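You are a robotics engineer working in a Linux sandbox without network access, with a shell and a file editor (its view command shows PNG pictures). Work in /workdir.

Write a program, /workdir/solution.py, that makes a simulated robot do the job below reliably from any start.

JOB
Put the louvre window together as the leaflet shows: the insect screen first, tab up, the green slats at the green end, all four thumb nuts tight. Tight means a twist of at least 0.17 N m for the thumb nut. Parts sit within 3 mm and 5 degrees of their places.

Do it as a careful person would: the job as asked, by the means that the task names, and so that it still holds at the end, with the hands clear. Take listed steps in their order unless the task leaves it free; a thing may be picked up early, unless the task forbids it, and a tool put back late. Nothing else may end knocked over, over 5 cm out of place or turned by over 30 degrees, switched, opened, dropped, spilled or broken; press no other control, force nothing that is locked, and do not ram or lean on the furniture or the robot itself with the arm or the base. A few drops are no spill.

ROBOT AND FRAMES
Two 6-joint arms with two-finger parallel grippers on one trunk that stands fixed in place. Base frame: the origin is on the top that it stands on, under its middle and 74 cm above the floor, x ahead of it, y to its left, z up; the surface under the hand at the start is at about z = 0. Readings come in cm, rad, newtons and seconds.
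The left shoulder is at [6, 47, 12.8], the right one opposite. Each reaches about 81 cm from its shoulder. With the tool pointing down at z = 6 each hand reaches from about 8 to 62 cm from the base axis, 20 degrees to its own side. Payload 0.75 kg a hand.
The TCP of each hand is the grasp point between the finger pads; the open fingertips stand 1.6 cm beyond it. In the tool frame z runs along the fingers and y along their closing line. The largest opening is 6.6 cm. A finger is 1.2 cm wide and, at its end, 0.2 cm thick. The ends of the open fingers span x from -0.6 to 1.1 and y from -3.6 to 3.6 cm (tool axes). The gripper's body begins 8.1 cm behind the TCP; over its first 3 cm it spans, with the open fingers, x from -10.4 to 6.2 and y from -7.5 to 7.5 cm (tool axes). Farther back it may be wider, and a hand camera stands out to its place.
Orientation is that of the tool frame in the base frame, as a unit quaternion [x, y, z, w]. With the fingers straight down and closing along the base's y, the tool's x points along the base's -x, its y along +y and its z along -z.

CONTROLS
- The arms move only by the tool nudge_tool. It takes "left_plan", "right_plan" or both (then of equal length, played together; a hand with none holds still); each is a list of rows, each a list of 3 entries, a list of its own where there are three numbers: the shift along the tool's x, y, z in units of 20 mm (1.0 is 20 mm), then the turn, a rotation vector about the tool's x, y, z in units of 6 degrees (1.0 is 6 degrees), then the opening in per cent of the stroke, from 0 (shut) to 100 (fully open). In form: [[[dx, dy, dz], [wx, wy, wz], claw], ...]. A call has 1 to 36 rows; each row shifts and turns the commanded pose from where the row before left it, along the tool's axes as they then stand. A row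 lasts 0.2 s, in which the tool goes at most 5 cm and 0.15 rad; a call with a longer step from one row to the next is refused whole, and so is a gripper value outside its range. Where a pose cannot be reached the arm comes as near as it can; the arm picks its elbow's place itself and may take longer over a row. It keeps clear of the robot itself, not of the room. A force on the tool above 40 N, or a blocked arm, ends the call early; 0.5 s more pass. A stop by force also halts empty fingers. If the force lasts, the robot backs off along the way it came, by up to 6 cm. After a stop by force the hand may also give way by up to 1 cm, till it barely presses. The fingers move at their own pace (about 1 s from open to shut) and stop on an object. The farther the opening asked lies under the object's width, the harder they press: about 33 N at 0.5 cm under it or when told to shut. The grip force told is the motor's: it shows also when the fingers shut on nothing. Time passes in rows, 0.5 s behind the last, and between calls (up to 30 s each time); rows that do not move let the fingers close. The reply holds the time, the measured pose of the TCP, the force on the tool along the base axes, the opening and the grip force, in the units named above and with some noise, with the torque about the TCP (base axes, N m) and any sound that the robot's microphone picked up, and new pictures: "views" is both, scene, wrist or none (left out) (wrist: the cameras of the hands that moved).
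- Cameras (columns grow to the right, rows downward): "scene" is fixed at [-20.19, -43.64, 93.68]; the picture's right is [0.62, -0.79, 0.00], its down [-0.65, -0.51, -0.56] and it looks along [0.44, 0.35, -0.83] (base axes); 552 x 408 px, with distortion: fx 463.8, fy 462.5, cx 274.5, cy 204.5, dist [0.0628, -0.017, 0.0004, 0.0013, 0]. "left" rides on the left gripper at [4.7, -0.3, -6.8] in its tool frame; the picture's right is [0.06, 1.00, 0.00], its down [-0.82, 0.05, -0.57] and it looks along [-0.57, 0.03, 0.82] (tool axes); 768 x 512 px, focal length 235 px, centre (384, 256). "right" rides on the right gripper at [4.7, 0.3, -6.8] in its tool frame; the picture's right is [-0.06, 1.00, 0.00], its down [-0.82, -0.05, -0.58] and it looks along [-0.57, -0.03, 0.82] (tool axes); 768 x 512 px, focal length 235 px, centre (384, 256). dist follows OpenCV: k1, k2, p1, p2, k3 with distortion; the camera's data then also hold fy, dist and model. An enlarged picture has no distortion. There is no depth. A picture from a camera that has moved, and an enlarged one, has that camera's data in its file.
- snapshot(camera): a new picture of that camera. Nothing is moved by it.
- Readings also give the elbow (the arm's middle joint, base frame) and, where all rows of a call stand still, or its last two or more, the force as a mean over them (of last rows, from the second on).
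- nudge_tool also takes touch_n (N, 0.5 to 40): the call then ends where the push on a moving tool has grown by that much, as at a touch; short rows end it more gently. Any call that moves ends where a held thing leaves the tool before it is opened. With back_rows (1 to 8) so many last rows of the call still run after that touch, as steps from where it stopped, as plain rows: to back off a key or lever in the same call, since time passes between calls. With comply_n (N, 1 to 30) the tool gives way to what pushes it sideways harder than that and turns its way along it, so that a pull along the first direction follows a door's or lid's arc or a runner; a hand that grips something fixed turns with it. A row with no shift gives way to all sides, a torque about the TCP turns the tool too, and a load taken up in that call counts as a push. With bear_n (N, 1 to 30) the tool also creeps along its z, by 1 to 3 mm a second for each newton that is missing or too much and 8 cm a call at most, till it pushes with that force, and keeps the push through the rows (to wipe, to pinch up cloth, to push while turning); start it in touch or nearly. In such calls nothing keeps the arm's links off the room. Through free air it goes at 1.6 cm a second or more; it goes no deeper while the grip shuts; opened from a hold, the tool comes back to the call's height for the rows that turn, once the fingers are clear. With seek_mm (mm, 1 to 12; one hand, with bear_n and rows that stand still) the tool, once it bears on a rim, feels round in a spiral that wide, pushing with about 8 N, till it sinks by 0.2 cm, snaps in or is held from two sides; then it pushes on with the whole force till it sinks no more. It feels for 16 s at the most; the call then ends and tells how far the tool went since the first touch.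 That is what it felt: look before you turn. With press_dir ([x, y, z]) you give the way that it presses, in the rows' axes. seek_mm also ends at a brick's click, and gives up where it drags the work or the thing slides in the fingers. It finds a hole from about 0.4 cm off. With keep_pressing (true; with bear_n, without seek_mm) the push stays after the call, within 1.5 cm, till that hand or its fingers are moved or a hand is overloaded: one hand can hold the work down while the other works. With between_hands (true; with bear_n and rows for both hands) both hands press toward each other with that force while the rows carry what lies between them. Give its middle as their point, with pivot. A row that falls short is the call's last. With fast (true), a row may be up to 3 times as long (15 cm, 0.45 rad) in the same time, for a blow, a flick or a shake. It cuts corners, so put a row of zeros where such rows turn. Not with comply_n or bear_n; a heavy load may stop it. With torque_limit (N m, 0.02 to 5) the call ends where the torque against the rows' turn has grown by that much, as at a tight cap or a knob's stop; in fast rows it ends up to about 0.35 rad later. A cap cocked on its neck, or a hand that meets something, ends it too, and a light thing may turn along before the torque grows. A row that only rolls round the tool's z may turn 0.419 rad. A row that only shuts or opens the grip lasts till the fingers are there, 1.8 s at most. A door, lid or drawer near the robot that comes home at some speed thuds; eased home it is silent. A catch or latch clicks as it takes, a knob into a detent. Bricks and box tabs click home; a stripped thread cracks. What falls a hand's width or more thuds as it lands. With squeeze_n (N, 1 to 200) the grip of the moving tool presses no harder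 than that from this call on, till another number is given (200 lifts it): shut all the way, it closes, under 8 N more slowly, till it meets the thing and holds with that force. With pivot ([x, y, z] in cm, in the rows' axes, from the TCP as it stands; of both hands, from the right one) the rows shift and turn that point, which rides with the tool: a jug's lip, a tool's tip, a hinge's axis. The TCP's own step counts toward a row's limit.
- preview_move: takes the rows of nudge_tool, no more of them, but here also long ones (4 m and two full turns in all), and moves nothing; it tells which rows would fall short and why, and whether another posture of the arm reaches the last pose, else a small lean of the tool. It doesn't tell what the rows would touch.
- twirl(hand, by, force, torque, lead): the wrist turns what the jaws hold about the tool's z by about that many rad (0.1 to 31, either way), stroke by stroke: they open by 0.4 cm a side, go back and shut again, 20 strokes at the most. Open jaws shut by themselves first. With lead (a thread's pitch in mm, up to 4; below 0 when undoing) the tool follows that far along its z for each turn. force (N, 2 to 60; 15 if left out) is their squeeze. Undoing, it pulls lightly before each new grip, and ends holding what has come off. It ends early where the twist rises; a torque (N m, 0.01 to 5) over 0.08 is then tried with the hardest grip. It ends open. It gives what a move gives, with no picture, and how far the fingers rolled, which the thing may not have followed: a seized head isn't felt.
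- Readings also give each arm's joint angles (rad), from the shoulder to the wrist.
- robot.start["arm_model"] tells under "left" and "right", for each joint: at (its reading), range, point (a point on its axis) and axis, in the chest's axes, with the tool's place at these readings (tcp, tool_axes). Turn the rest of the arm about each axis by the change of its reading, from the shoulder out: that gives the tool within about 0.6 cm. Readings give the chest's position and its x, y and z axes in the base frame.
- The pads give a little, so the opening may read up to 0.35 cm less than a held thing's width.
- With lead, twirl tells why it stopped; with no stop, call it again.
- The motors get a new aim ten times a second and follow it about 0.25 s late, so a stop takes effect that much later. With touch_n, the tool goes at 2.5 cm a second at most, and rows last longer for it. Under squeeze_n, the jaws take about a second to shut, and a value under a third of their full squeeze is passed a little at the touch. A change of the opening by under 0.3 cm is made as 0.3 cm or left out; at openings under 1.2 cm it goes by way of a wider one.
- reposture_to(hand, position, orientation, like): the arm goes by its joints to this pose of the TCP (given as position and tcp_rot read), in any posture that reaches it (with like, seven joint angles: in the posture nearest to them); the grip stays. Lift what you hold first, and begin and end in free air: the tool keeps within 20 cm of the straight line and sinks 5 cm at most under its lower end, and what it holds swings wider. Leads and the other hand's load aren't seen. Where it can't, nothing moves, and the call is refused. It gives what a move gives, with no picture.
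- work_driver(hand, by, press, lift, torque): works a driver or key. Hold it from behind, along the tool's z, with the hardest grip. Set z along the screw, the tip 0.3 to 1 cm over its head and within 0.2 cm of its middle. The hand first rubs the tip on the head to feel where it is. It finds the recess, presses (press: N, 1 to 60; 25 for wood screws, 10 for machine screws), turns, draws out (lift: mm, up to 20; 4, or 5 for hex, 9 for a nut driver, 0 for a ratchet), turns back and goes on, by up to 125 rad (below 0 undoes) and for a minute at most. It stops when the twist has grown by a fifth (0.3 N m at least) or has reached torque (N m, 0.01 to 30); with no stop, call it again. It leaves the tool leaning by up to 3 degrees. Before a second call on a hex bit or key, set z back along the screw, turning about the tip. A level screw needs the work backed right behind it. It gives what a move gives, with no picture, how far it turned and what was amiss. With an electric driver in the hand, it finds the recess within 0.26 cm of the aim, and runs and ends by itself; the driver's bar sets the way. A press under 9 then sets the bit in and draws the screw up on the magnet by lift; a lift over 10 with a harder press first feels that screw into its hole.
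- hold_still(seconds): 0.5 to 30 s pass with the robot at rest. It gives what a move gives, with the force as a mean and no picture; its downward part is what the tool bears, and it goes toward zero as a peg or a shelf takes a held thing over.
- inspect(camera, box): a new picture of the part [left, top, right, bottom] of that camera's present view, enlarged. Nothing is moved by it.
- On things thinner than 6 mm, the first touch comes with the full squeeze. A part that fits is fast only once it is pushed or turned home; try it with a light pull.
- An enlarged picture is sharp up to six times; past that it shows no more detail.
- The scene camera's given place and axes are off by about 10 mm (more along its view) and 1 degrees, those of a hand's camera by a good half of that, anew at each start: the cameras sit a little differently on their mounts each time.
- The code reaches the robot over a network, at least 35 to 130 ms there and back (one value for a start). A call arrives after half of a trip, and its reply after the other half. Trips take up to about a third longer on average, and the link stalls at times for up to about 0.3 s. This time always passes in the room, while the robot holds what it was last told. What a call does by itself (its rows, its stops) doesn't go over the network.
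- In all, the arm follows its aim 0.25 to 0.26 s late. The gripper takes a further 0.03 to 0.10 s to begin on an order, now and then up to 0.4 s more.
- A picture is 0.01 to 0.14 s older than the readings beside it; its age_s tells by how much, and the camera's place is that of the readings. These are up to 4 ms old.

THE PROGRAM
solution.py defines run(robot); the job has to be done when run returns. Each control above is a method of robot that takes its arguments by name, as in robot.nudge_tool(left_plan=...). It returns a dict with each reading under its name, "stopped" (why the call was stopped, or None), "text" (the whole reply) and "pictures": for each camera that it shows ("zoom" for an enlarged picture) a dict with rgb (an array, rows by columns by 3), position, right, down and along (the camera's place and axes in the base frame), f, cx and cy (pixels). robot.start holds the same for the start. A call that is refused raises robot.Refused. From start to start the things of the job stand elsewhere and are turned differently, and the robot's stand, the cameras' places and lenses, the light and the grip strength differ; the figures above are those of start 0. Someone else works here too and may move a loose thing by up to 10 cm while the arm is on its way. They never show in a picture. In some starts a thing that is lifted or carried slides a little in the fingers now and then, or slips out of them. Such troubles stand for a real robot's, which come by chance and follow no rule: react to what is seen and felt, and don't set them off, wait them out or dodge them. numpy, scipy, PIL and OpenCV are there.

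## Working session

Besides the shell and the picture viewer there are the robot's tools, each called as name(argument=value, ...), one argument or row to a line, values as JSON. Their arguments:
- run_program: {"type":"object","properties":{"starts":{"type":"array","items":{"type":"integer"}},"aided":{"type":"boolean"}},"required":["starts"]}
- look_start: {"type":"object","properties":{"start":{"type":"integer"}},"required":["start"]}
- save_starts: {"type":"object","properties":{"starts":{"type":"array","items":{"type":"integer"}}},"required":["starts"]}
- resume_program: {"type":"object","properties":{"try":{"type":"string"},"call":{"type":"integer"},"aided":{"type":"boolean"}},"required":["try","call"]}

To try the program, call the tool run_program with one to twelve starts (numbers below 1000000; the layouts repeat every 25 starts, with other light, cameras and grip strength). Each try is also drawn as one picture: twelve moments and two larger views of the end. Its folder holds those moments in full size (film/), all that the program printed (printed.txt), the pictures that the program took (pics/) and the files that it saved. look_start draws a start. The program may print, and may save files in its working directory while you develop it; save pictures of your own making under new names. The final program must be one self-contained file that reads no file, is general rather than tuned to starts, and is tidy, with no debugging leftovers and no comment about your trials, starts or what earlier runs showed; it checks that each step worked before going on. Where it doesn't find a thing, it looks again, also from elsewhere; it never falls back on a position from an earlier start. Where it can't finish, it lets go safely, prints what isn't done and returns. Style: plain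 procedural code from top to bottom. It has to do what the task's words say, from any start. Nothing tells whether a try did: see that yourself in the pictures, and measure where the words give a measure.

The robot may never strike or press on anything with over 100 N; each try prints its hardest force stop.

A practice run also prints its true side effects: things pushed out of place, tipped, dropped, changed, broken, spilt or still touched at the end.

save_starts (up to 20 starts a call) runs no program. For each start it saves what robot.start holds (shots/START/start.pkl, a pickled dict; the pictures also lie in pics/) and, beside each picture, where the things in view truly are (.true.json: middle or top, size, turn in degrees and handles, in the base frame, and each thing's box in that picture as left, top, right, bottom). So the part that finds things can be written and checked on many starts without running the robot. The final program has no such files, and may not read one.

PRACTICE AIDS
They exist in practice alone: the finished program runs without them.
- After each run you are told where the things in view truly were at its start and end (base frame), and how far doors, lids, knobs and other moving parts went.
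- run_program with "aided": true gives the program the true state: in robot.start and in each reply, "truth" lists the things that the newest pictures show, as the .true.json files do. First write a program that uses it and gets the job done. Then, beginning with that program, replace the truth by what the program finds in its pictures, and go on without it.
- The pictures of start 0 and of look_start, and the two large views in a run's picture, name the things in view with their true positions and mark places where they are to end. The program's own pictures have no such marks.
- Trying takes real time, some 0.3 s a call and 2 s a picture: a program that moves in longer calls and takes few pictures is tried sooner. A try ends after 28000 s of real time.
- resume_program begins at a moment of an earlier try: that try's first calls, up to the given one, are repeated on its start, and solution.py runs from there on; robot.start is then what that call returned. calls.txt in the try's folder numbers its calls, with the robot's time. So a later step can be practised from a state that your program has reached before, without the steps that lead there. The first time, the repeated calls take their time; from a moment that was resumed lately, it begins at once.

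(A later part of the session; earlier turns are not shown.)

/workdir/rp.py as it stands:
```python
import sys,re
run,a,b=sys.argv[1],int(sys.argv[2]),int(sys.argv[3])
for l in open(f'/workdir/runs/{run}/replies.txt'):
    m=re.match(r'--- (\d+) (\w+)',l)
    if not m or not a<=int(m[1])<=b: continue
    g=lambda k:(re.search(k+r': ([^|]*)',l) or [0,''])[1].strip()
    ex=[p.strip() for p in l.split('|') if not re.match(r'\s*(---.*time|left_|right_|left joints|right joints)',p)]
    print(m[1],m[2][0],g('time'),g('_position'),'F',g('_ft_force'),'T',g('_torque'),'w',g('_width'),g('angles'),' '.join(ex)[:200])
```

run_program(
  starts=[50,51,54,55,58,59,60,61,62,63,66,70],
)

```text
start 50: the program ran to its end; ended at 1467 s after 717 calls; force stops 0; side effects: none; picture: runs/056_start50/film.png
truly, at the start (base frame, cm): louvre frame middle [33.8, -4.6, 4.4], turned -90.0 degrees; insect screen middle [32.8, -26.6, 1.0], turned -87.0 degrees; white slat middle [19.1, 20.6, 3.3], turned -93.0 degrees; white slat middle [27.5, 20.2, 3.3], turned -93.0 degrees; white slat middle [31.7, 20.0, 3.3], turned -93.0 degrees; white slat middle [40.1, 19.6, 3.3], turned -93.0 degrees; green slat middle [23.3, 20.4, 3.3], turned -93.0 degrees; green slat middle [35.9, 19.8, 3.3], turned -93.0 degrees; cover strip middle [33.5, -40.0, 1.6], turned -96.0 degrees; cover strip middle [32.9, -46.2, 1.6], turned -96.0 degrees; thumb nut middle [11.8, 23.3, 0.8], turned -134.0 degrees; thumb nut middle [38.9, 38.7, 0.8], turned -74.0 degrees; thumb nut middle [33.8, 36.3, 0.8], turned -80.0 degrees; thumb nut middle [50.6, 24.6, 0.8], turned -155.0 degrees; slat board middle [29.6, 20.1, 0.9], turned -93.0 degrees; leaflet middle [62.9, -14.0, 13.3],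 turned -93.0 degrees
truly, at the end (base frame, cm): louvre frame middle [25.0, -4.1, 4.4], turned -176.0 degrees; insect screen middle [25.1, -4.1, 1.5], turned -176.0 degrees; white slat middle [25.1, -6.0, 4.8], turned 4.0 degrees; white slat middle [24.9, -2.1, 4.8], turned 4.0 degrees; white slat middle [24.7, 1.8, 4.8], turned 4.0 degrees; white slat middle [24.3, 5.7, 4.8], turned 4.0 degrees; green slat middle [25.7, -13.8, 4.8], turned 4.0 degrees; green slat middle [25.3, -9.9, 4.8], turned 4.0 degrees; cover strip middle [34.4, -3.4, 7.6], turned 4.0 degrees; cover strip middle [15.5, -4.7, 7.6], turned 4.0 degrees; thumb nut middle [14.8, 5.3, 8.8], turned -162.0 degrees; thumb nut middle [16.2, -14.7, 8.8], turned -163.0 degrees; thumb nut middle [33.8, 6.5, 8.8], turned -160.0 degrees; thumb nut middle [35.1, -13.4, 8.8], turned 120.0 degrees; corroded impeller middle [26.0, 48.0, 1.2], turned -70.0 degrees; strip rest middle [33.2, -43.1, 0.6], turned -96.0 degrees
The louvre window is together.
twists ['0.36', '0.39', '0.37', '0.37'] entered 10 gripped 17 started 4 |   63  145.2 NOTE slid screen [0.01 -0.05 -1.19] [-0.02 -0.31 -0.11] ;   92  204.2 NOTE retry the frame could not be turned ;  197  417.0 NOTE slid slat [-0.03 0.02 -1.02] [0.24 -0.34 0.09]

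start 51: the program ran to its end; ended at 1520 s after 747 calls; force stops 0; side effects: none; picture: runs/056_start51/film.png
truly, at the start (base frame, cm): louvre frame middle [33.7, -9.2, 4.4], turned -89.0 degrees; insect screen middle [34.5, -31.8, 1.0], turned -81.0 degrees; white slat middle [23.2, 14.4, 3.3], turned -86.0 degrees; white slat middle [31.6, 15.1, 3.3], turned -86.0 degrees; white slat middle [35.8, 15.4, 3.3], turned -86.0 degrees; white slat middle [44.2, 16.0, 3.3], turned -86.0 degrees; green slat middle [27.4, 14.8, 3.3], turned -86.0 degrees; green slat middle [40.0, 15.7, 3.3], turned -86.0 degrees; cover strip middle [31.5, -46.7, 1.6], turned -93.0 degrees; cover strip middle [31.1, -52.9, 1.6], turned -93.0 degrees; thumb nut middle [13.2, 24.4, 0.8], turned 21.0 degrees; thumb nut middle [19.7, 30.6, 0.8], turned -66.0 degrees; thumb nut middle [35.1, 35.7, 0.8], turned -108.0 degrees; thumb nut middle [35.1, 30.8, 0.8], turned -73.0 degrees; slat board middle [33.7, 15.2, 0.9], turned -86.0 degrees; leaflet middle [65.6, -19.4, 13.3], turned -105.0 degrees
truly, at the end (base frame, cm): louvre frame middle [24.2, -12.4, 4.4], turned 178.0 degrees; insect screen middle [24.3, -12.5, 1.5], turned 178.0 degrees; white slat middle [24.1, -14.3, 4.8], turned -2.0 degrees; white slat middle [24.4, -10.4, 4.8], turned -2.0 degrees; white slat middle [24.5, -6.5, 4.8], turned -2.0 degrees; white slat middle [24.7, -2.6, 4.8], turned -2.0 degrees; green slat middle [23.8, -22.1, 4.8], turned -2.0 degrees; green slat middle [23.9, -18.2, 4.8], turned -2.0 degrees; cover strip middle [33.8, -12.7, 7.6], turned -2.0 degrees; cover strip middle [14.8, -11.9, 7.6], turned -2.0 degrees; thumb nut middle [15.1, -2.0, 8.8], turned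 -30.0 degrees; thumb nut middle [33.4, -22.7, 8.8], turned -139.0 degrees; thumb nut middle [14.4, -22.0, 8.8], turned 149.0 degrees; thumb nut middle [34.1, -2.7, 8.8], turned -126.0 degrees; cover nut middle [27.7, 57.3, 16.7], turned -90.0 degrees; corroded impeller middle [26.0, 43.0, 1.2], turned -70.0 degrees
The louvre window is together.
twists ['0.35', '0.51', '0.44', '0.43'] entered 10 gripped 18 started 6 |

start 54: the program ran to its end; ended at 1492 s after 713 calls; force stops 0; side effects: none; picture: runs/056_start54/film.png
truly, at the start (base frame, cm): louvre frame middle [31.8, -4.4, 4.4], turned -90.0 degrees; insect screen middle [35.0, -25.2, 1.0], turned -90.0 degrees; white slat middle [20.4, 20.0, 3.3], turned -85.0 degrees; white slat middle [28.7, 20.7, 3.3], turned -85.0 degrees; white slat middle [32.9, 21.1, 3.3], turned -85.0 degrees; white slat middle [41.3, 21.9, 3.3], turned -85.0 degrees; green slat middle [24.6, 20.3, 3.3], turned -85.0 degrees; green slat middle [37.1, 21.5, 3.3], turned -85.0 degrees; cover strip middle [35.5, -41.0, 1.6], turned -106.0 degrees; cover strip middle [33.8, -47.0, 1.6], turned -106.0 degrees; thumb nut middle [11.2, 29.4, 0.8], turned -10.0 degrees; thumb nut middle [18.6, 38.1, 0.8], turned 109.0 degrees; thumb nut middle [34.0, 37.1, 0.8], turned -100.0 degrees; thumb nut middle [42.9, 41.0, 0.8], turned 62.0 degrees; slat board middle [30.8, 20.9, 0.9], turned -85.0 degrees; leaflet middle [61.6, -11.3, 13.3], turned -98.0 degrees
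truly, at the end (base frame, cm): louvre frame middle [25.0, -6.3, 4.4], turned -180.0 degrees; insect screen middle [25.1, -6.4, 1.5], turned -180.0 degrees; white slat middle [24.9, -8.2, 4.8], turned 0.0 degrees; white slat middle [24.9, -4.3, 4.8], turned 0.0 degrees; white slat middle [25.0, -0.4, 4.8], turned 0.0 degrees; white slat middle [24.9, 3.5, 4.8], turned 0.0 degrees; green slat middle [25.0, -16.0, 4.8], turned 0.0 degrees; green slat middle [24.9, -12.1, 4.8], turned 0.0 degrees; cover strip middle [34.5, -6.2, 7.6], turned 0.0 degrees; cover strip middle [15.4, -6.3, 7.6], turned 0.0 degrees; thumb nut middle [15.4, 3.6, 8.8], turned -47.0 degrees; thumb nut middle [34.5, -16.3, 8.8], turned 78.0 degrees; thumb nut middle [34.4, 3.7, 8.8], turned 156.0 degrees; corroded impeller middle [26.0, 48.0, 1.2], turned -70.0 degrees; strip rest middle [34.7, -44.0, 0.6], turned -106.0 degrees; slat board middle [30.7, 20.9, 0.9], turned -85.0 degrees
The louvre window is together.
twists ['0.36', '0.38', '0.44', '0.40'] entered 10 gripped 17 started 4 |  302  638.0 NOTE retry the nut is no longer where it was ;  521 1087.6 NOTE to the board [18.20 37.97] -8.00 0

start 55: the program ran to its end; ended at 1382 s after 664 calls; force stops 0; side effects: none; picture: runs/056_start55/film.png
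truly, at the start (base frame, cm): louvre frame middle [34.3, -4.0, 4.4], turned -91.0 degrees; insect screen middle [35.0, -28.0, 1.0], turned -94.0 degrees; white slat middle [18.6, 20.0, 3.3], turned -92.0 degrees; white slat middle [27.0, 19.8, 3.3], turned -92.0 degrees; white slat middle [31.2, 19.6, 3.3], turned -92.0 degrees; white slat middle [39.6, 19.4, 3.3], turned -92.0 degrees; green slat middle [22.8, 19.9, 3.3], turned -92.0 degrees; green slat middle [35.4, 19.5, 3.3], turned -92.0 degrees; cover strip middle [30.9, -41.7, 1.6], turned -92.0 degrees; cover strip middle [30.7, -47.9, 1.6], turned -92.0 degrees; thumb nut middle [28.6, 41.2, 0.8], turned 173.0 degrees; thumb nut middle [24.9, 35.6, 0.8], turned -88.0 degrees; thumb nut middle [35.7, 40.0, 0.8], turned -74.0 degrees; thumb nut middle [35.7, 33.9, 0.8], turned -4.0 degrees; slat board middle [29.1, 19.7, 0.9], turned -92.0 degrees; leaflet middle [61.7, -10.4, 13.3], turned -92.0 degrees
truly, at the end (base frame, cm): louvre frame middle [24.8, -6.3, 4.4], turned -180.0 degrees; insect screen middle [24.9, -6.3, 1.5], turned -180.0 degrees; white slat middle [24.7, -8.3, 4.8], turned 0.0 degrees; white slat middle [24.8, -4.4, 4.8], turned 0.0 degrees; white slat middle [24.7, -0.5, 4.8], turned 0.0 degrees; white slat middle [24.7, 3.4, 4.8], turned 0.0 degrees; green slat middle [24.9, -16.1, 4.8], turned 0.0 degrees; green slat middle [24.8, -12.2, 4.8], turned 0.0 degrees; cover strip middle [34.3, -6.2, 7.6], turned 0.0 degrees; cover strip middle [15.3, -6.3, 7.6], turned 0.0 degrees; thumb nut middle [15.2, 3.6, 8.8], turned 89.0 degrees; thumb nut middle [34.3, -16.3, 8.8], turned -127.0 degrees; thumb nut middle [15.3, -16.4, 8.8], turned -155.0 degrees; thumb nut middle [34.2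, 3.7, 8.8], turned -95.0 degrees; strip rest middle [30.8, -44.8, 0.6], turned -92.0 degrees; corroded impeller middle [26.0, 48.0, 1.2], turned -70.0 degrees
The louvre window is together.
twists ['0.45', '0.41', '0.37', '0.35'] entered 10 gripped 16 started 4 |  475  984.1 NOTE retry the nut is no longer where it was

start 58: the program ran to its end; ended at 1469 s after 751 calls; force stops 0; side effects: none; picture: runs/056_start58/film.png
truly, at the start (base frame, cm): louvre frame middle [36.0, -3.7, 4.4], turned -92.0 degrees; insect screen middle [35.5, -24.9, 1.0], turned -91.0 degrees; white slat middle [16.7, 22.2, 3.3], turned -97.0 degrees; white slat middle [25.0, 21.1, 3.3], turned -97.0 degrees; white slat middle [29.2, 20.6, 3.3], turned -97.0 degrees; white slat middle [37.5, 19.6, 3.3], turned -97.0 degrees; green slat middle [20.8, 21.6, 3.3], turned -97.0 degrees; green slat middle [33.3, 20.1, 3.3], turned -97.0 degrees; cover strip middle [35.0, -38.8, 1.6], turned -93.0 degrees; cover strip middle [34.7, -45.0, 1.6], turned -93.0 degrees; thumb nut middle [6.6, 22.7, 0.8], turned -9.0 degrees; thumb nut middle [19.8, 35.6, 0.8], turned -54.0 degrees; thumb nut middle [44.7, 27.6, 0.8], turned -111.0 degrees; thumb nut middle [50.2, 34.3, 0.8], turned 85.0 degrees; slat board middle [27.1, 20.9, 0.9], turned -97.0 degrees; leaflet middle [67.1, -12.3, 13.3], turned -105.0 degrees
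truly, at the end (base frame, cm): louvre frame middle [24.0, -6.5, 4.4], turned -179.0 degrees; insect screen middle [24.1, -6.6, 1.5], turned -179.0 degrees; white slat middle [24.0, -8.4, 4.8], turned 1.0 degrees; white slat middle [23.9, -4.5, 4.8], turned 1.0 degrees; white slat middle [23.9, -0.6, 4.8], turned 1.0 degrees; white slat middle [24.0, 3.3, 4.8], turned 1.0 degrees; green slat middle [24.1, -16.2, 4.8], turned 1.0 degrees; green slat middle [24.1, -12.3, 4.8], turned 1.0 degrees; cover strip middle [14.6, -6.5, 7.6], turned 1.0 degrees; cover strip middle [33.6, -6.3, 7.6], turned 1.0 degrees; thumb nut middle [14.4, 3.4, 8.8], turned -38.0 degrees; thumb nut middle [14.6, -16.6, 8.8], turned 177.0 degrees; thumb nut middle [33.6, -16.4, 8.8], turned -7.0 degrees; strip rest middle [34.8, -41.9, 0.6], turned -93.0 degrees; slat board middle [27.1, 20.9, 0.9], turned -97.0 degrees
The louvre window is together.
twists ['0.25', '0.34', '0.30', '0.34'] entered 10 gripped 16 started 4 |  134  291.2 NOTE slid slat [-0.04 0.04 -0.86] [0.10 -0.24 0.34]

start 59: the program ran to its end; ended at 1361 s after 671 calls; force stops 0; side effects: none; picture: runs/056_start59/film.png
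truly, at the start (base frame, cm): louvre frame middle [36.6, -3.6, 4.4], turned -93.0 degrees; insect screen middle [38.8, -25.4, 1.0], turned -89.0 degrees; white slat middle [26.3, 21.8, 3.3], turned -95.0 degrees; white slat middle [34.7, 21.1, 3.3], turned -95.0 degrees; white slat middle [38.8, 20.8, 3.3], turned -95.0 degrees; white slat middle [47.2, 20.1, 3.3], turned -95.0 degrees; green slat middle [30.5, 21.5, 3.3], turned -95.0 degrees; green slat middle [43.0, 20.5, 3.3], turned -95.0 degrees; cover strip middle [36.3, -39.8, 1.6], turned -79.0 degrees; cover strip middle [37.5, -45.9, 1.6], turned -79.0 degrees; thumb nut middle [17.4, 26.0, 0.8], turned -122.0 degrees; thumb nut middle [19.9, 32.0, 0.8], turned -101.0 degrees; thumb nut middle [22.7, 38.6, 0.8], turned -128.0 degrees; thumb nut middle [33.9, 38.1, 0.8], turned 160.0 degrees; slat board middle [36.7, 21.0, 0.9], turned -95.0 degrees; leaflet middle [66.3, -13.4, 13.3], turned -85.0 degrees
truly, at the end (base frame, cm): louvre frame middle [23.9, -4.8, 4.4], turned -176.0 degrees; insect screen middle [24.1, -4.8, 1.5], turned -176.0 degrees; white slat middle [24.1, -6.7, 4.8], turned 4.0 degrees; white slat middle [23.7, -2.8, 4.8], turned 4.0 degrees; white slat middle [23.6, 1.1, 4.8], turned 4.0 degrees; white slat middle [23.3, 5.0, 4.8], turned 4.0 degrees; green slat middle [24.6, -14.4, 4.8], turned 4.0 degrees; green slat middle [24.4, -10.6, 4.8], turned 4.0 degrees; cover strip middle [33.5, -4.0, 7.6], turned 4.0 degrees; cover strip middle [14.4, -5.3, 7.6], turned 4.0 degrees; thumb nut middle [13.8, 4.6, 8.8], turned -169.0 degrees; thumb nut middle [34.1, -14.1, 8.8], turned -158.0 degrees; thumb nut middle [15.1, -15.4, 8.8], turned 153.0 degrees; thumb nut middle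 [32.8, 5.8, 8.8], turned 58.0 degrees; corroded impeller middle [26.0, 48.0, 1.2], turned -70.0 degrees; strip rest middle [36.9, -42.8, 0.6], turned -79.0 degrees
The louvre window is together.
twists ['0.40', '0.36', '0.36', '0.38'] entered 10 gripped 16 started 4 |

start 60: the program ran to its end; ended at 710 s after 357 calls; force stops 1, the hardest at 46 N; side effects: none; picture: runs/056_start60/film.png
truly, at the start (base frame, cm): louvre frame middle [31.0, -7.7, 4.4], turned -85.0 degrees; insect screen middle [35.7, -30.5, 1.0], turned -85.0 degrees; white slat middle [21.2, 16.1, 3.3], turned -90.0 degrees; white slat middle [29.6, 16.1, 3.3], turned -90.0 degrees; white slat middle [33.8, 16.1, 3.3], turned -90.0 degrees; white slat middle [42.2, 16.1, 3.3], turned -90.0 degrees; green slat middle [25.4, 16.1, 3.3], turned -90.0 degrees; green slat middle [38.0, 16.1, 3.3], turned -90.0 degrees; cover strip middle [32.6, -46.5, 1.6], turned -88.0 degrees; cover strip middle [32.8, -52.6, 1.6], turned -88.0 degrees; thumb nut middle [5.2, 13.9, 0.8], turned 167.0 degrees; thumb nut middle [30.2, 35.4, 0.8], turned -99.0 degrees; thumb nut middle [24.5, 32.5, 0.8], turned -52.0 degrees; thumb nut middle [52.1, 18.8, 0.8], turned -121.0 degrees; slat board middle [31.7, 16.1, 0.9], turned -90.0 degrees; leaflet middle [64.9, -20.9, 13.3], turned -96.0 degrees
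truly, at the end (base frame, cm): louvre frame middle [24.7, -10.0, 4.4], turned 180.0 degrees; insect screen middle [24.8, -10.0, 1.5], turned -180.0 degrees; white slat middle [23.8, 18.9, 4.0], turned -95.0 degrees; white slat middle [32.0, 16.5, 3.3], turned -95.0 degrees; white slat middle [36.2, 16.1, 3.3], turned -95.0 degrees; white slat middle [44.5, 15.4, 3.3], turned -95.0 degrees; green slat middle [24.7, -19.7, 4.8], turned 0.0 degrees; green slat middle [24.7, -15.8, 4.8], turned 0.0 degrees; cover strip middle [32.6, -46.5, 1.6], turned -88.0 degrees; cover strip middle [32.8, -52.6, 1.6], turned -88.0 degrees; thumb nut middle [5.2, 13.9, 0.8], turned 167.0 degrees; thumb nut middle [30.2, 35.4, 0.8], turned -99.0 degrees; thumb nut middle [24.5, 32.5, 0.8], turned -52.0 degrees; thumb nut middle [52.1, 18.8, 0.8], turned -121.0 degrees; corroded impeller middle [26.0, 43.0, 1.2], turned -70.0 degrees; pump cover middle [24.0, 62.0, 16.6], turned -90.0 degrees
Stopped, as the slat could not be gripped. Not done: the slats, the cover strips, the thumb nuts.
twists [] entered 4 gripped 11 started 0 |  151  318.5 STOP left stopped in row 7 (left hand): the held thing left the tool; the commanded pose ;  152  320.4 NOTE lost slat [21.71 18.01 15.35] from [21.65 15.91 0.48] ;  152  320.4 NOTE retry the slat slipped out of the fingers ;  172  359.6 NOTE located slat (0.74 232) [22.58 15.35 2.03] [-1.55 1.05 -89.79] ;  189  403.2 NOTE take again slat True (0.87 0.02) ;  198  419.2 NOTE take again slat False (0.11 0.00) ;  205  430.0 NOTE take again slat False (0.04 0.00) ;  212  440.8 NOTE take again slat False (0.65 0.00) ;  213  442.7 NOTE retry the slat could not be gripped ;  232  478.2 NOTE located slat (0.75 231) [23.42 16.63 2.40] [120.64 -131.73 -1.53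] ;  232  478.2 NOTE retry the left hand has no way to [23.4 16.6  0.2] ;  250  512.4 NOTE located slat (0.75 231) [23.40 16.61 2.11] [1.12 1.59 84.91] ;  250  512.4 STOP left stopped in row 15 (left hand): the force on the tool passed its limit at 46 N  ;  251  519.6 NOTE retry the left hand was stopped on its way ;  270  553.8 NOTE located slat (0.75 232) [23.34 18.24 2.30] [-11.08 -9.80 84.56] ;  276  567.9 NOTE take again slat False (0.75 0.00) ;  283  578.4 NOTE take again slat False (0.74 0.00) ;  296  604.0 NOTE take again slat True (1.05 0.02) ;  304  617.2 NOTE take again slat False (0.13 0.00) ;  305  619.2 NOTE retry the slat could not be gripped ;  324  654.4 NOTE located slat (0.84 165) [34.50 17.63 6.55] [11.08 11.22 84.26] ;  330  669.1 NOTE take again slat False (1.08 0.00) ;  337  678.9 NOTE take again slat False (0.86 0.00) ;  344  688.6 NOTE take again slat False (0.83 0.00) ;  351  698.2 NOTE take again slat False (0.75 0.00) ;  352  700.0 NOTE retry the slat could not be gripped ;  352  700.0 FAILED the slat could not be gripped

start 61: the program ran to its end; ended at 1382 s after 692 calls; force stops 0; side effects: none; picture: runs/056_start61/film.png
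truly, at the start (base frame, cm): louvre frame middle [28.4, -2.8, 4.4], turned -83.0 degrees; insect screen middle [28.1, -28.1, 1.0], turned -91.0 degrees; white slat middle [15.9, 22.2, 3.3], turned -93.0 degrees; white slat middle [24.2, 21.8, 3.3], turned -93.0 degrees; white slat middle [28.4, 21.5, 3.3], turned -93.0 degrees; white slat middle [36.8, 21.1, 3.3], turned -93.0 degrees; green slat middle [20.0, 22.0, 3.3], turned -93.0 degrees; green slat middle [32.6, 21.3, 3.3], turned -93.0 degrees; cover strip middle [33.6, -41.7, 1.6], turned -81.0 degrees; cover strip middle [34.6, -47.8, 1.6], turned -81.0 degrees; thumb nut middle [1.4, 26.8, 0.8], turned 87.0 degrees; thumb nut middle [19.0, 39.1, 0.8], turned -125.0 degrees; thumb nut middle [39.5, 35.9, 0.8], turned -125.0 degrees; thumb nut middle [46.1, 30.3, 0.8], turned 65.0 degrees; slat board middle [26.3, 21.6, 0.9], turned -93.0 degrees; leaflet middle [57.1, -14.3, 13.3], turned -83.0 degrees
truly, at the end (base frame, cm): louvre frame middle [24.5, -4.8, 4.4], turned -179.0 degrees; insect screen middle [24.6, -4.7, 1.5], turned -178.0 degrees; white slat middle [24.5, -6.7, 4.8], turned 1.0 degrees; white slat middle [24.5, -2.8, 4.8], turned 1.0 degrees; white slat middle [24.4, 1.1, 4.8], turned 1.0 degrees; white slat middle [24.2, 5.0, 4.8], turned 1.0 degrees; green slat middle [24.8, -14.5, 4.8], turned 1.0 degrees; green slat middle [24.6, -10.6, 4.8], turned 1.0 degrees; cover strip middle [34.0, -4.4, 7.6], turned 1.0 degrees; cover strip middle [15.0, -4.9, 7.6], turned 2.0 degrees; thumb nut middle [14.8, 5.0, 8.8], turned 77.0 degrees; thumb nut middle [15.3, -15.0, 8.8], turned -153.0 degrees; thumb nut middle [33.8, 5.5, 8.8], turned 137.0 degrees; thumb nut middle [34.3,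 -14.5, 8.8], turned -27.0 degrees; corroded impeller middle [21.0, 48.0, 1.2], turned -70.0 degrees; strip rest middle [34.1, -44.8, 0.6], turned -81.0 degrees
The louvre window is together.
twists ['0.45', '0.36', '0.51', '0.43'] entered 10 gripped 17 started 4 |  397  787.7 NOTE to the board [19.03 39.32] -8.00 0

start 62: the program ran to its end; ended at 1542 s after 737 calls; force stops 0; side effects: none; picture: runs/056_start62/film.png
truly, at the start (base frame, cm): louvre frame middle [31.9, -2.1, 4.4], turned -94.0 degrees; insect screen middle [30.6, -25.1, 1.0], turned -90.0 degrees; white slat middle [20.6, 21.4, 3.3], turned -86.0 degrees; white slat middle [29.0, 21.9, 3.3], turned -86.0 degrees; white slat middle [33.1, 22.2, 3.3], turned -86.0 degrees; white slat middle [41.5, 22.8, 3.3], turned -86.0 degrees; green slat middle [24.8, 21.7, 3.3], turned -86.0 degrees; green slat middle [37.3, 22.5, 3.3], turned -86.0 degrees; cover strip middle [36.3, -39.9, 1.6], turned -81.0 degrees; cover strip middle [37.2, -46.0, 1.6], turned -81.0 degrees; thumb nut middle [12.3, 33.6, 0.8], turned -148.0 degrees; thumb nut middle [21.9, 38.0, 0.8], turned -72.0 degrees; thumb nut middle [36.0, 37.1, 0.8], turned -112.0 degrees; thumb nut middle [48.8, 23.7, 0.8], turned 146.0 degrees; slat board middle [31.1, 22.1, 0.9], turned -86.0 degrees; leaflet middle [65.4, -13.7, 13.3], turned -102.0 degrees
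truly, at the end (base frame, cm): louvre frame middle [25.1, -4.8, 4.4], turned -178.0 degrees; insect screen middle [25.2, -4.8, 1.5], turned -178.0 degrees; white slat middle [25.1, -6.7, 4.8], turned 2.0 degrees; white slat middle [25.0, -2.8, 4.8], turned 2.0 degrees; white slat middle [24.9, 1.1, 4.8], turned 2.0 degrees; white slat middle [24.8, 5.0, 4.8], turned 2.0 degrees; green slat middle [25.4, -14.5, 4.8], turned 2.0 degrees; green slat middle [25.2, -10.6, 4.8], turned 2.0 degrees; cover strip middle [34.6, -4.3, 7.6], turned 2.0 degrees; cover strip middle [15.6, -5.0, 7.6], turned 2.0 degrees; thumb nut middle [15.2, 4.9, 8.8], turned 154.0 degrees; thumb nut middle [15.9, -15.1, 8.8], turned -158.0 degrees; thumb nut middle [34.2, 5.5, 8.8], turned 154.0 degrees; thumb nut middle [34.9, -14.4, 8.8], turned 64.0 degrees; corroded impeller middle [26.0, 48.0, 1.2], turned -70.0 degrees; strip rest middle [36.8, -42.9, 0.6], turned -81.0 degrees
The louvre window is together.
twists ['0.39', '0.34', '0.36', '0.39'] entered 10 gripped 17 started 4 |  629 1312.4 NOTE to the board [12.02 33.62] -8.00 0 ;  646 1343.6 NOTE retry the nut is no longer where it was

start 63: the program ran to its end; ended at 1394 s after 684 calls; force stops 0; side effects: none; picture: runs/056_start63/film.png
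truly, at the start (base frame, cm): louvre frame middle [27.4, -7.3, 4.4], turned 102.0 degrees; insect screen middle [35.0, -30.2, 1.0], turned -90.0 degrees; white slat middle [21.4, 19.8, 3.3], turned -94.0 degrees; white slat middle [29.8, 19.3, 3.3], turned -94.0 degrees; white slat middle [34.0, 19.0, 3.3], turned -94.0 degrees; white slat middle [42.4, 18.5, 3.3], turned -94.0 degrees; green slat middle [25.6, 19.6, 3.3], turned -94.0 degrees; green slat middle [38.2, 18.8, 3.3], turned -94.0 degrees; cover strip middle [34.4, -42.3, 1.6], turned -93.0 degrees; cover strip middle [34.1, -48.5, 1.6], turned -93.0 degrees; thumb nut middle [1.5, 21.7, 0.8], turned -9.0 degrees; thumb nut middle [28.6, 33.9, 0.8], turned -55.0 degrees; thumb nut middle [35.3, 34.7, 0.8], turned 136.0 degrees; thumb nut middle [43.3, 38.7, 0.8], turned -33.0 degrees; slat board middle [31.9, 19.2, 0.9], turned -94.0 degrees; leaflet middle [62.8, -25.1, 13.3], turned -98.0 degrees
truly, at the end (base frame, cm): louvre frame middle [25.7, -7.0, 4.4], turned 178.0 degrees; insect screen middle [25.6, -6.9, 1.5], turned -2.0 degrees; white slat middle [25.6, -8.9, 4.8], turned -2.0 degrees; white slat middle [25.7, -5.0, 4.8], turned -2.0 degrees; white slat middle [25.9, -1.1, 4.8], turned -2.0 degrees; white slat middle [26.1, 2.8, 4.8], turned -2.0 degrees; green slat middle [25.3, -16.7, 4.8], turned -2.0 degrees; green slat middle [25.4, -12.8, 4.8], turned -2.0 degrees; cover strip middle [35.3, -7.3, 7.6], turned -2.0 degrees; cover strip middle [16.2, -6.6, 7.6], turned -2.0 degrees; thumb nut middle [16.6, 3.4, 8.8], turned -20.0 degrees; thumb nut middle [15.8, -16.6, 8.8], turned -170.0 degrees; thumb nut middle [35.6, 2.6, 8.8], turned 55.0 degrees; thumb nut middle [34.8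, -17.4, 8.8], turned -140.0 degrees; corroded impeller middle [26.0, 43.0, 1.2], turned -70.0 degrees; strip rest middle [34.2, -45.4, 0.6], turned -93.0 degrees
The louvre window is together.
twists ['0.35', '0.43', '0.43', '0.35'] entered 10 gripped 16 started 4 |  385  786.0 NOTE retry the nut is no longer where it was

start 66: the program ran to its end; ended at 1661 s after 823 calls; force stops 0; side effects: none; picture: runs/056_start66/film.png
truly, at the start (base frame, cm): louvre frame middle [33.2, -3.2, 4.4], turned -91.0 degrees; insect screen middle [38.1, -28.4, 1.0], turned -89.0 degrees; white slat middle [26.7, 20.7, 3.3], turned -89.0 degrees; white slat middle [35.1, 20.8, 3.3], turned -89.0 degrees; white slat middle [39.3, 20.9, 3.3], turned -89.0 degrees; white slat middle [47.7, 21.0, 3.3], turned -89.0 degrees; green slat middle [30.9, 20.8, 3.3], turned -89.0 degrees; green slat middle [43.5, 20.9, 3.3], turned -89.0 degrees; cover strip middle [36.7, -41.9, 1.6], turned -82.0 degrees; cover strip middle [37.5, -48.0, 1.6], turned -82.0 degrees; thumb nut middle [18.6, 38.1, 0.8], turned 83.0 degrees; thumb nut middle [29.1, 33.9, 0.8], turned -79.0 degrees; thumb nut middle [36.0, 40.5, 0.8], turned -105.0 degrees; thumb nut middle [37.1, 35.4, 0.8], turned -59.0 degrees; slat board middle [37.2, 20.9, 0.9], turned -89.0 degrees; leaflet middle [63.5, -19.7, 13.3], turned -93.0 degrees
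truly, at the end (base frame, cm): louvre frame middle [27.1, 0.2, 5.3], turned -156.0 degrees; insect screen middle [27.3, 0.3, 2.4], turned -156.0 degrees; white slat middle [27.9, -1.5, 5.7], turned 24.0 degrees; white slat middle [26.3, 2.1, 5.9], turned 24.0 degrees; white slat middle [24.7, 5.6, 6.0], turned 24.0 degrees; white slat middle [23.1, 9.2, 6.2], turned 24.0 degrees; green slat middle [31.1, -8.6, 5.3], turned 24.0 degrees; green slat middle [29.5, -5.0, 5.5], turned 24.0 degrees; cover strip middle [35.7, 4.1, 8.9], turned 24.0 degrees; cover strip middle [18.4, -3.8, 8.2], turned 25.0 degrees; thumb nut middle [14.3, 5.2, 9.9], turned 69.0 degrees; thumb nut middle [39.8, -5.2, 9.5], turned -100.0 degrees; thumb nut middle [22.5, -13.0, 8.9], turned 176.0 degrees; thumb nut middle [31.6, 13.0, 10.5], turned -129.0 degrees; corroded impeller middle [26.0, 48.0, 1.2], turned -70.0 degrees; strip rest middle [37.1, -45.0, 0.6], turned -82.0 degrees
Stopped, as the frame was not found. Not done: the thumb nuts.
twists ['0.36', '0.37', '0.44'] entered 10 gripped 18 started 4 |  596 1226.8 NOTE to the board [17.90 38.15] -8.00 0 ;  693 1420.7 NOTE retry the nut is not where it should be ;  727 1482.3 NOTE retry the nut is not where it should be ;  749 1524.4 NOTE retry the frame was not found ;  768 1556.6 NOTE retry the frame was not found ;  787 1588.5 NOTE retry the frame was not found ;  806 1620.5 NOTE retry the frame was not found ;  806 1620.5 FAILED the frame was not found

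start 70: the program ran to its end; ended at 1390 s after 669 calls; force stops 0; side effects: none; picture: runs/056_start70/film.png
truly, at the start (base frame, cm): louvre frame middle [33.9, -1.9, 4.4], turned -89.0 degrees; insect screen middle [35.9, -25.0, 1.0], turned 97.0 degrees; white slat middle [23.7, 20.8, 3.3], turned -91.0 degrees; white slat middle [32.1, 20.7, 3.3], turned -91.0 degrees; white slat middle [36.3, 20.7, 3.3], turned -91.0 degrees; white slat middle [44.7, 20.6, 3.3], turned -91.0 degrees; green slat middle [27.9, 20.8, 3.3], turned -91.0 degrees; green slat middle [40.5, 20.7, 3.3], turned -91.0 degrees; cover strip middle [45.0, -39.8, 1.6], turned -94.0 degrees; cover strip middle [44.6, -46.0, 1.6], turned -94.0 degrees; thumb nut middle [15.0, 34.0, 0.8], turned 4.0 degrees; thumb nut middle [27.5, 38.2, 0.8], turned -109.0 degrees; thumb nut middle [36.6, 37.9, 0.8], turned -103.0 degrees; thumb nut middle [42.7, 36.3, 0.8], turned -126.0 degrees; slat board middle [34.2, 20.7, 0.9], turned -91.0 degrees; leaflet middle [66.7, -13.1, 13.3], turned -93.0 degrees
truly, at the end (base frame, cm): louvre frame middle [25.6, -5.3, 4.4], turned -179.0 degrees; insect screen middle [25.7, -5.5, 1.5], turned 1.0 degrees; white slat middle [25.6, -7.3, 4.8], turned 1.0 degrees; white slat middle [25.5, -3.4, 4.8], turned 1.0 degrees; white slat middle [25.5, 0.5, 4.8], turned 1.0 degrees; white slat middle [25.3, 4.4, 4.8], turned 1.0 degrees; green slat middle [25.8, -15.1, 4.8], turned 1.0 degrees; green slat middle [25.7, -11.2, 4.8], turned 1.0 degrees; cover strip middle [35.1, -5.1, 7.6], turned 1.0 degrees; cover strip middle [16.2, -5.5, 7.6], turned 1.0 degrees; thumb nut middle [15.9, 4.5, 8.8], turned -56.0 degrees; thumb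 nut middle [35.2, -15.2, 8.8], turned 165.0 degrees; thumb nut middle [34.9, 4.8, 8.8], turned 172.0 degrees; thumb nut middle [16.3, -15.5, 8.8], turned 138.0 degrees; corroded impeller middle [26.0, 48.0, 1.2], turned -70.0 degrees; slat board middle [34.0, 20.7, 0.9], turned -90.0 degrees
The louvre window is together.
twists ['0.36', '0.40', '0.35', '0.42'] entered 10 gripped 16 started 5 |
```

```bash
cd /workdir; sed -n '/SAVED nut3/,/^ 73[0-9]/p' runs/056_start66/log.txt | grep -v "settle\|spot nut" | cut -c1-230; python3 rp.py 056_start66 640 694 | cut -c1-170
```

```text
 576 1192.4 SAVED nut3
 585 1209.6   nut 0.91 [17.85 38.12 0.00] 
 588 1214.2   nut 0.88 [17.89 38.17 0.00] 
 588 1214.2 approach [17.89 38.17 0.00] -36.49 -8.00
 594 1223.6 gripped nut [-0.06 -0.03 0.03]
 595 1225.0   width 2.38
 596 1226.8 NOTE to the board [17.90 38.15] -8.00 0
 607 1247.8   nut 0.88 [36.55 20.88 1.80] 
 607 1247.8   nut 0.52 [36.66 20.78 1.80] OVER
 610 1252.1   nut 0.87 [36.69 20.89 1.80] 
 610 1252.1 approach [36.69 20.89 1.80] -40.36 0.00
 618 1266.7 gripped nut [0.08 -0.07 -0.01]
 619 1268.0   width 2.34
 625 1282.2 relate nut ((0.72 468) (0.71 54)) off place [0.08 0.25 4.02] [1.46 2.15 -0.15] grip [-0.00 0.01 1.92] [-1.36 -1.80 -0.01] frame [24.64 -4.90 -0.04] [-0.20 -0.19 -90.25]
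 631 1293.2 relate nut ((0.72 416) (0.79 55)) off place [0.04 -0.06 0.62] [0.63 1.24 0.10] grip [-0.05 0.01 1.94] [-1.07 -1.48 -0.01] frame [24.67 -4.85 -0.10] [0.01 -0.06 -90.25]
 631 1293.2 started [0.04 -0.06 -0.18] (-0.80 1.60 9.20)
 632 1296.3 stroke [15.15 5.33 10.36] -2.30 2.34 (-1.40 4.50 6.40) (0.05 0.07 0.05)
 636 1302.9   width 2.34
 638 1309.0 stroke [15.24 5.29 10.15] -2.29 2.34 (0.60 1.20 3.10) (0.02 0.13 0.04)
 642 1315.6   width 2.38
 643 1321.7 stroke [15.32 5.36 10.11] -2.29 2.34 (1.10 -0.90 -1.00) (0.06 0.02 0.05)
 647 1328.6   width 2.38
 648 1333.8 stroke [15.39 5.38 10.18] -2.29 2.34 (0.00 -1.40 0.00) (0.06 0.03 0.03)
 652 1340.1   width 2.38
 653 1346.1 stroke [15.31 5.42 10.16] -2.29 2.38 (-0.60 1.20 -0.20) (-0.06 0.11 0.05)
 657 1352.9   width 2.38
 658 1358.8 stroke [15.29 5.43 10.16] -2.29 2.42 (-0.80 -1.40 0.70) (0.02 0.05 0.02)
 662 1365.5   width 2.34
 663 1371.9 stroke [15.33 5.45 10.19] -2.29 2.34 (0.80 -0.50 -0.40) (0.05 -0.03 0.00)
 667 1378.4   width 2.34
 668 1384.4 stroke [15.34 5.51 10.22] -2.30 2.34 (-0.60 -0.50 -0.20) (0.21 0.04 0.03)
 674 1394.5   width 2.34
 674 1394.5 STOP left stopped in row 18 (left hand): the torque grew by the amount asked; the commanded pose is now the measured one
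 675 1398.8 stroke [15.38 5.57 9.85] -1.04 2.34 (-1.10 1.40 -0.50) (-0.06 -0.05 -0.19)
 676 1399.8 twist (0.31) [15.39 5.56 9.85] -1.20 2.34
 677 1400.7 twist (0.31 0.33) [15.46 5.61 9.82] -1.39 2.38
 681 1405.8   width 2.38
 682 1406.8 twist (0.31 0.33 0.25) [15.31 5.55 9.86] 0.02 2.38
 683 1407.7 twist (0.31 0.33 0.25 0.15) [15.31 5.52 9.86] -0.18 2.34
 689 1415.8   width 0.00
 693 1420.7 relate nut ((0.46 510) (0.09 77)) off place [0.63 0.84 0.01] [-0.30 0.82 47.49] grip [-0.06 0.16 4.83] [0.06 -0.45 -0.00] frame [24.86 -4.16 -0.04] [0.22 -0.40 -87.96]
 693 1420.7 relate nut ((0.59 510) (0.40 84)) off place [-0.07 0.03 -0.04] [1.41 0.93 47.56] grip [1.22 0.22 4.90] [-1.35 0.02 -0.12] frame [24.64 -4.18 -0.06] [0.01 -0.44 -87.93]
 693 1420.7 relate nut ((0.58 521) (0.08 87)) off place [0.89 0.89 -0.39] [-3.72 9.12 47.33] grip [-0.05 0.03 5.27] [0.01 -9.30 0.04] frame [24.64 -4.18 -0.06] [-0.01 -0.41 -87.93]
 693 1420.7 relate nut ((0.58 510) (0.37 83)) off place [0.08 0.11 -0.01] [3.00 -4.48 47.54] grip [1.07 0.16 4.87] [-0.79 5.75 -0.04] frame [24.66 -4.17 -0.04] [0.35 -0.57 -88.01]
 693 1420.7 NOTE retry the nut is not where it should be
 703 1442.9 spot frame 145.75 ((0.74 265 [23.61 -4.22] -88.12) (0.74 265 [23.62 -4.27] -88.05) (0.60 279 [23.75 -8.09] -88.10))
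 711 1457.4   nut 0.94 [13.59 5.33 8.00] 
 711 1457.4   nut 0.57 [13.60 5.17 8.00] OVER
 714 1461.0   nut 0.88 [13.64 5.23 8.00] 
 714 1461.0   nut 0.49 [13.68 5.01 8.00] OVER
 714 1461.0 approach [13.64 5.23 8.00] -79.59 0.00
 720 1469.4 gripped nut [-0.04 -0.01 -0.04]
 721 1470.9   width 2.38
 727 1482.3 relate nut ((0.29 443) (0.63 54)) off place [0.08 0.37 2.10] [5.60 1.12 1.76] grip [0.07 0.03 2.13] [-4.08 -0.92 -0.01] frame [23.20 -4.37 0.11] [-0.11 0.75 -89.15]
 727 1482.3 relate nut ((0.30 443) (0.63 54)) off place [0.06 0.38 2.09] [6.16 1.65 1.83] grip [0.10 0.01 2.11] [-4.68 -1.47 -0.04] frame [23.20 -4.36 0.12] [-0.10 0.79 -89.18]
 727 1482.3 relate nut ((0.29 443) (0.63 54)) off place [0.07 0.40 2.10] [6.64 1.46 1.76] grip [0.11 0.02 2.11] [-5.14 -1.27 -0.01] frame [23.20 -4.37 0.11] [-0.11 0.77 -89.14]
 727 1482.3 relate nut ((0.30 443) (0.63 54)) off place [0.08 0.36 2.09] [5.48 1.38 1.82] grip [0.06 0.02 2.14] [-3.96 -1.20 -0.06] frame [23.20 -4.38 0.11] [-0.13 0.76 -89.15]
 727 1482.3 NOTE retry the nut is not where it should be
 737 1505.8 spot frame 155.65 ((0.07 272 [23.26 4.87] -88.41) (0.05 275 [23.55 -6.85] -87.78) (0.06 288 [23.47 1.06] -90.11))
640 l 1311.2 [15.2, 4.16, 10.18] F [-0.3, 0.1, -1.0] T [-0.08, -0.03, -0.01] w 4.84 [1.354, 0.269, 0.0, 1.646, 0.01, 1.134, -2.29] 
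641 l 1314.2 [15.19, 4.11, 10.17] F [0.5, -2.5, -0.5] T [0.05, 0.01, 0.04] w 4.84 [1.356, 0.267, 0.0, 1.648, 0.01, 1.129, 2.29] 
642 l 1315.6 [15.11, 4.12, 10.18] F [0.3, -1.1, -0.2] T [-0.09, -0.08, -0.02] w 2.38 [1.354, 0.267, 0.0, 1.648, 0.016, 1.131, 2.297] 
643 l 1321.7 [15.3, 4.23, 10.13] F [1.1, -0.9, -1.0] T [0.06, 0.02, 0.05] w 2.34 [1.353, 0.269, 0.0, 1.648, 0.009, 1.133, -2.295] 
644 l 1322.5 [15.29, 4.23, 10.13] F [0.6, -1.4, 0.5] T [0.03, 0.14, -0.02] w 2.34 [1.353, 0.269, 0.0, 1.648, 0.009, 1.133, -2.295] 
645 l 1323.8 [15.32, 4.24, 10.14] F [0.5, -1.5, 0.2] T [0.05, 0.04, -0.02] w 4.84 [1.354, 0.267, 0.0, 1.648, 0.007, 1.133, -2.293] 
646 l 1326.8 [15.28, 4.18, 10.2] F [-0.5, 2.3, -1.0] T [-0.05, -0.01, 0.01] w 4.84 [1.354, 0.267, 0.0, 1.646, 0.009, 1.133, 2.292] 
647 l 1328.6 [15.15, 4.15, 10.3] F [-1.7, 4.0, 0.3] T [-0.11, -0.02, 0.05] w 2.38 [1.354, 0.267, 0.0, 1.642, 0.014, 1.138, 2.3] 
648 l 1333.8 [15.37, 4.25, 10.2] F [0.0, -1.4, 0.0] T [0.06, 0.03, 0.03] w 2.34 [1.353, 0.265, 0.0, 1.648, 0.005, 1.133, -2.286] 
649 l 1334.6 [15.37, 4.25, 10.2] F [-0.3, 2.0, -1.1] T [-0.07, 0.01, -0.05] w 2.34 [1.353, 0.265, 0.0, 1.648, 0.003, 1.133, -2.292] 
650 l 1335.8 [15.37, 4.24, 10.22] F [-1.0, 2.1, -1.8] T [-0.09, -0.03, -0.01] w 4.84 [1.353, 0.265, 0.0, 1.648, 0.005, 1.134, -2.288] 
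651 l 1338.8 [15.37, 4.22, 10.19] F [1.1, -3.6, 1.2] T [0.08, 0.03, 0.0] w 4.84 [1.351, 0.265, 0.0, 1.649, 0.009, 1.129, 2.285] 
652 l 1340.1 [15.25, 4.27, 10.2] F [-0.6, -2.1, 3.0] T [0.16, -0.01, 0.01] w 2.38 [1.353, 0.265, 0.0, 1.649, 0.012, 1.133, 2.297] 
653 l 1346.1 [15.29, 4.29, 10.18] F [-0.6, 1.2, -0.2] T [-0.06, 0.11, 0.05] w 2.38 [1.354, 0.264, 0.0, 1.651, 0.007, 1.131, -2.288] 
654 l 1346.9 [15.28, 4.28, 10.18] F [0.3, -1.4, 1.9] T [0.11, 0.11, 0.02] w 2.38 [1.354, 0.265, 0.0, 1.651, 0.007, 1.131, -2.293] 
655 l 1348.3 [15.29, 4.29, 10.19] F [0.3, -1.3, -0.6] T [-0.06, -0.02, 0.01] w 4.8 [1.354, 0.264, 0.0, 1.651, 0.007, 1.131, -2.29] 
656 l 1351.5 [15.3, 4.3, 10.18] F [-0.2, -0.6, -0.9] T [-0.1, -0.02, -0.02] w 4.8 [1.354, 0.264, 0.0, 1.651, 0.005, 1.129, 2.297] 
657 l 1352.9 [15.23, 4.28, 10.19] F [-0.9, 1.0, 0.1] T [-0.01, -0.04, -0.01] w 2.38 [1.354, 0.264, 0.0, 1.651, 0.009, 1.131, 2.299] 
658 l 1358.8 [15.27, 4.3, 10.18] F [-0.8, -1.4, 0.7] T [0.02, 0.05, 0.02] w 2.42 [1.353, 0.264, 0.0, 1.651, 0.009, 1.131, -2.292] 
659 l 1359.6 [15.27, 4.3, 10.18] F [0.6, -1.5, 1.8] T [0.06, 0.12, -0.04] w 2.42 [1.353, 0.264, 0.0, 1.651, 0.009, 1.131, -2.295] 
660 l 1361.0 [15.25, 4.29, 10.19] F [-0.7, 1.6, -0.8] T [-0.09, -0.02, 0.03] w 4.8 [1.353, 0.264, 0.0, 1.651, 0.009, 1.131, -2.295] 
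661 l 1364.1 [15.26, 4.25, 10.21] F [0.2, -1.1, -0.2] T [-0.02, 0.0, 0.0] w 4.8 [1.354, 0.264, 0.0, 1.651, 0.009, 1.129, 2.292] 
662 l 1365.5 [15.19, 4.26, 10.21] F [0.9, -1.5, 0.3] T [0.17, 0.12, -0.04] w 2.34 [1.354, 0.264, 0.0, 1.651, 0.012, 1.129, 2.299] 
663 l 1371.9 [15.32, 4.32, 10.21] F [0.8, -0.5, -0.4] T [0.05, -0.03, 0.0] w 2.34 [1.353, 0.264, 0.0, 1.651, 0.007, 1.131, -2.292] 
664 l 1372.7 [15.32, 4.32, 10.21] F [0.8, -0.3, -0.8] T [0.16, -0.15, -0.01] w 2.34 [1.353, 0.264, 0.0, 1.651, 0.007, 1.131, -2.299] 
665 l 1374.0 [15.32, 4.32, 10.22] F [-0.2, 1.1, -0.4] T [-0.09, -0.02, -0.02] w 4.84 [1.353, 0.264, 0.0, 1.651, 0.007, 1.133, -2.292] 
666 l 1377.0 [15.35, 4.29, 10.27] F [0.0, -0.9, 0.1] T [0.05, 0.0, -0.01] w 4.84 [1.353, 0.264, 0.0, 1.649, 0.007, 1.131, 2.285] 
667 l 1378.4 [15.23, 4.31, 10.25] F [-1.6, -0.7, -0.4] T [0.11, 0.07, -0.04] w 2.34 [1.353, 0.264, 0.0, 1.651, 0.012, 1.134, 2.295] 
668 l 1384.4 [15.33, 4.38, 10.24] F [-0.6, -0.5, -0.2] T [0.21, 0.04, 0.03] w 2.34 [1.351, 0.264, 0.0, 1.651, 0.009, 1.134, -2.295] 
669 l 1385.2 [15.33, 4.38, 10.24] F [-0.5, 1.3, -0.8] T [0.12, -0.28, -0.04] w 2.34 [1.351, 0.264, 0.0, 1.651, 0.01, 1.136, -2.302] 
670 l 1386.5 [15.32, 4.38, 10.26] F [-0.9, 2.1, -1.6] T [-0.12, -0.05, 0.0] w 4.84 [1.351, 0.264, 0.0, 1.649, 0.01, 1.136, -2.299] 
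671 l 1389.7 [15.34, 4.32, 10.29] F [0.1, -1.7, -0.2] T [0.0, -0.02, -0.02] w 4.84 [1.351, 0.264, 0.0, 1.649, 0.014, 1.134, 2.293] 
672 l 1392.3 [15.36, 4.36, 9.92] F [-0.1, -0.5, 1.8] T [0.09, 0.04, 0.0] w 4.84 [1.351, 0.265, 0.0, 1.658, 0.009, 1.122, 2.293] 
673 l 1393.1 [15.32, 4.36, 9.9] F [0.5, -0.4, -1.0] T [-0.04, -0.05, 0.02] w 4.84 [1.351, 0.265, 0.0, 1.66, 0.01, 1.122, 2.292] 
674 l 1394.5 [15.25, 4.36, 9.89] F [0.2, -4.2, 0.2] T [0.04, -0.01, 0.01] w 2.34 [1.351, 0.265, 0.0, 1.662, 0.016, 1.121, 2.29] 
675 l 1398.8 [15.37, 4.44, 9.87] F [-1.1, 1.4, -0.5] T [-0.06, -0.05, -0.19] w 2.34 [1.351, 0.265, 0.0, 1.662, 0.01, 1.124, -1.037] stopped in row 18 (left hand): the tor
676 l 1399.8 [15.38, 4.43, 9.87] F [1.2, -4.0, -0.2] T [0.17, 0.21, 0.31] w 2.34 [1.349, 0.265, 0.0, 1.662, 0.01, 1.122, -1.194] 
677 l 1400.7 [15.45, 4.48, 9.84] F [1.8, -2.3, 0.0] T [0.2, 0.12, 0.33] w 2.38 [1.347, 0.265, 0.0, 1.662, 0.01, 1.122, -1.386] 
678 l 1401.6 [15.47, 4.49, 9.84] F [1.4, -2.0, 5.2] T [0.31, 0.05, -0.12] w 2.38 [1.347, 0.265, 0.0, 1.662, 0.01, 1.122, -1.382] 
679 l 1403.0 [15.48, 4.33, 9.86] F [0.5, -3.6, 1.3] T [0.02, -0.02, -0.06] w 4.76 [1.347, 0.265, 0.0, 1.662, 0.01, 1.114, -1.374] 
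680 l 1404.4 [15.47, 4.48, 9.87] F [-0.6, 2.9, -1.0] T [-0.12, -0.01, 0.01] w 4.76 [1.346, 0.264, 0.0, 1.662, 0.014, 1.122, 0.188] 
681 l 1405.8 [15.3, 4.44, 9.88] F [-1.5, 2.6, -0.7] T [-0.12, 0.01, 0.01] w 2.38 [1.349, 0.264, 0.0, 1.662, 0.017, 1.122, 0.199] 
682 l 1406.8 [15.31, 4.42, 9.88] F [-1.2, -0.6, 0.0] T [0.06, 0.01, 0.25] w 2.38 [1.347, 0.265, 0.0, 1.662, 0.019, 1.122, 0.019] 
683 l 1407.7 [15.31, 4.39, 9.88] F [-2.5, -0.3, -0.5] T [-0.05, 0.03, 0.15] w 2.34 [1.347, 0.265, 0.0, 1.662, 0.021, 1.121, -0.182] 
684 l 1408.5 [15.31, 4.38, 9.87] F [2.4, -0.5, 5.4] T [0.12, 0.15, -0.25] w 2.34 [1.347, 0.265, 0.0, 1.662, 0.019, 1.121, -0.183] 
685 l 1409.7 [15.32, 4.34, 9.85] F [1.0, -1.9, 0.2] T [0.12, 0.0, -0.02] w 4.84 [1.347, 0.264, 0.0, 1.663, 0.019, 1.117, -0.168] 
686 l 1411.1 [16.25, 4.59, 9.83] F [5.4, 3.0, -1.6] T [-0.11, -0.18, -0.17] w 4.84 [1.333, 0.264, 0.0, 1.663, 0.002, 1.117, 1.386] 
687 l 1413.7 [15.27, 4.45, 9.87] F [-1.6, 3.0, 10.0] T [0.39, 0.12, 0.0] w 4.88 [1.356, 0.262, 0.0, 1.667, 0.0, 1.115, 1.426] 
688 l 1414.5 [15.28, 4.45, 9.87] F [-0.2, -0.1, 3.8] T [0.14, 0.0, -0.07] w 4.88 [1.356, 0.262, 0.0, 1.667, 0.0, 1.115, 1.428] 
689 l 1415.8 [15.93, 4.44, 9.89] F [3.6, -1.1, -2.0] T [-0.11, -0.07, 0.06] w 0.0 [1.344, 0.262, 0.0, 1.667, -0.007, 1.108, 1.438] 
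690 l 1416.6 [15.94, 4.45, 9.89] F [0.1, -1.9, 1.3] T [0.06, -0.01, -0.02] w 0.0 [1.344, 0.26, 0.0, 1.667, -0.007, 1.108, 1.442] 
691 l 1418.2 [15.92, 4.46, 9.88] F [0.2, -1.7, 0.5] T [0.09, 0.03, -0.01] w 4.02 [1.344, 0.26, 0.0, 1.667, -0.005, 1.108, 1.445] 
692 l 1419.9 [15.83, 4.72, 12.59] F [0.1, -0.1, -2.6] T [-0.13, -0.05, -0.03] w 4.02 [1.344, 0.227, 0.0, 1.621, -0.005, 1.192, 1.454] 
693 l 1420.7 [15.85, 4.62, 12.75] F [0.4, -0.1, -2.5] T [-0.11, 0.03, -0.01] w 4.02 [1.344, 0.227, 0.0, 1.616, -0.005, 1.194, 1.454] 
694 l 1422.9 [15.88, 4.58, 12.85] F [-0.9, -1.4, -3.0] T [-0.09, -0.01, -0.04] w 5.5 [1.346, 0.225, 0.0, 1.614, -0.005, 1.196, 1.454] 
```

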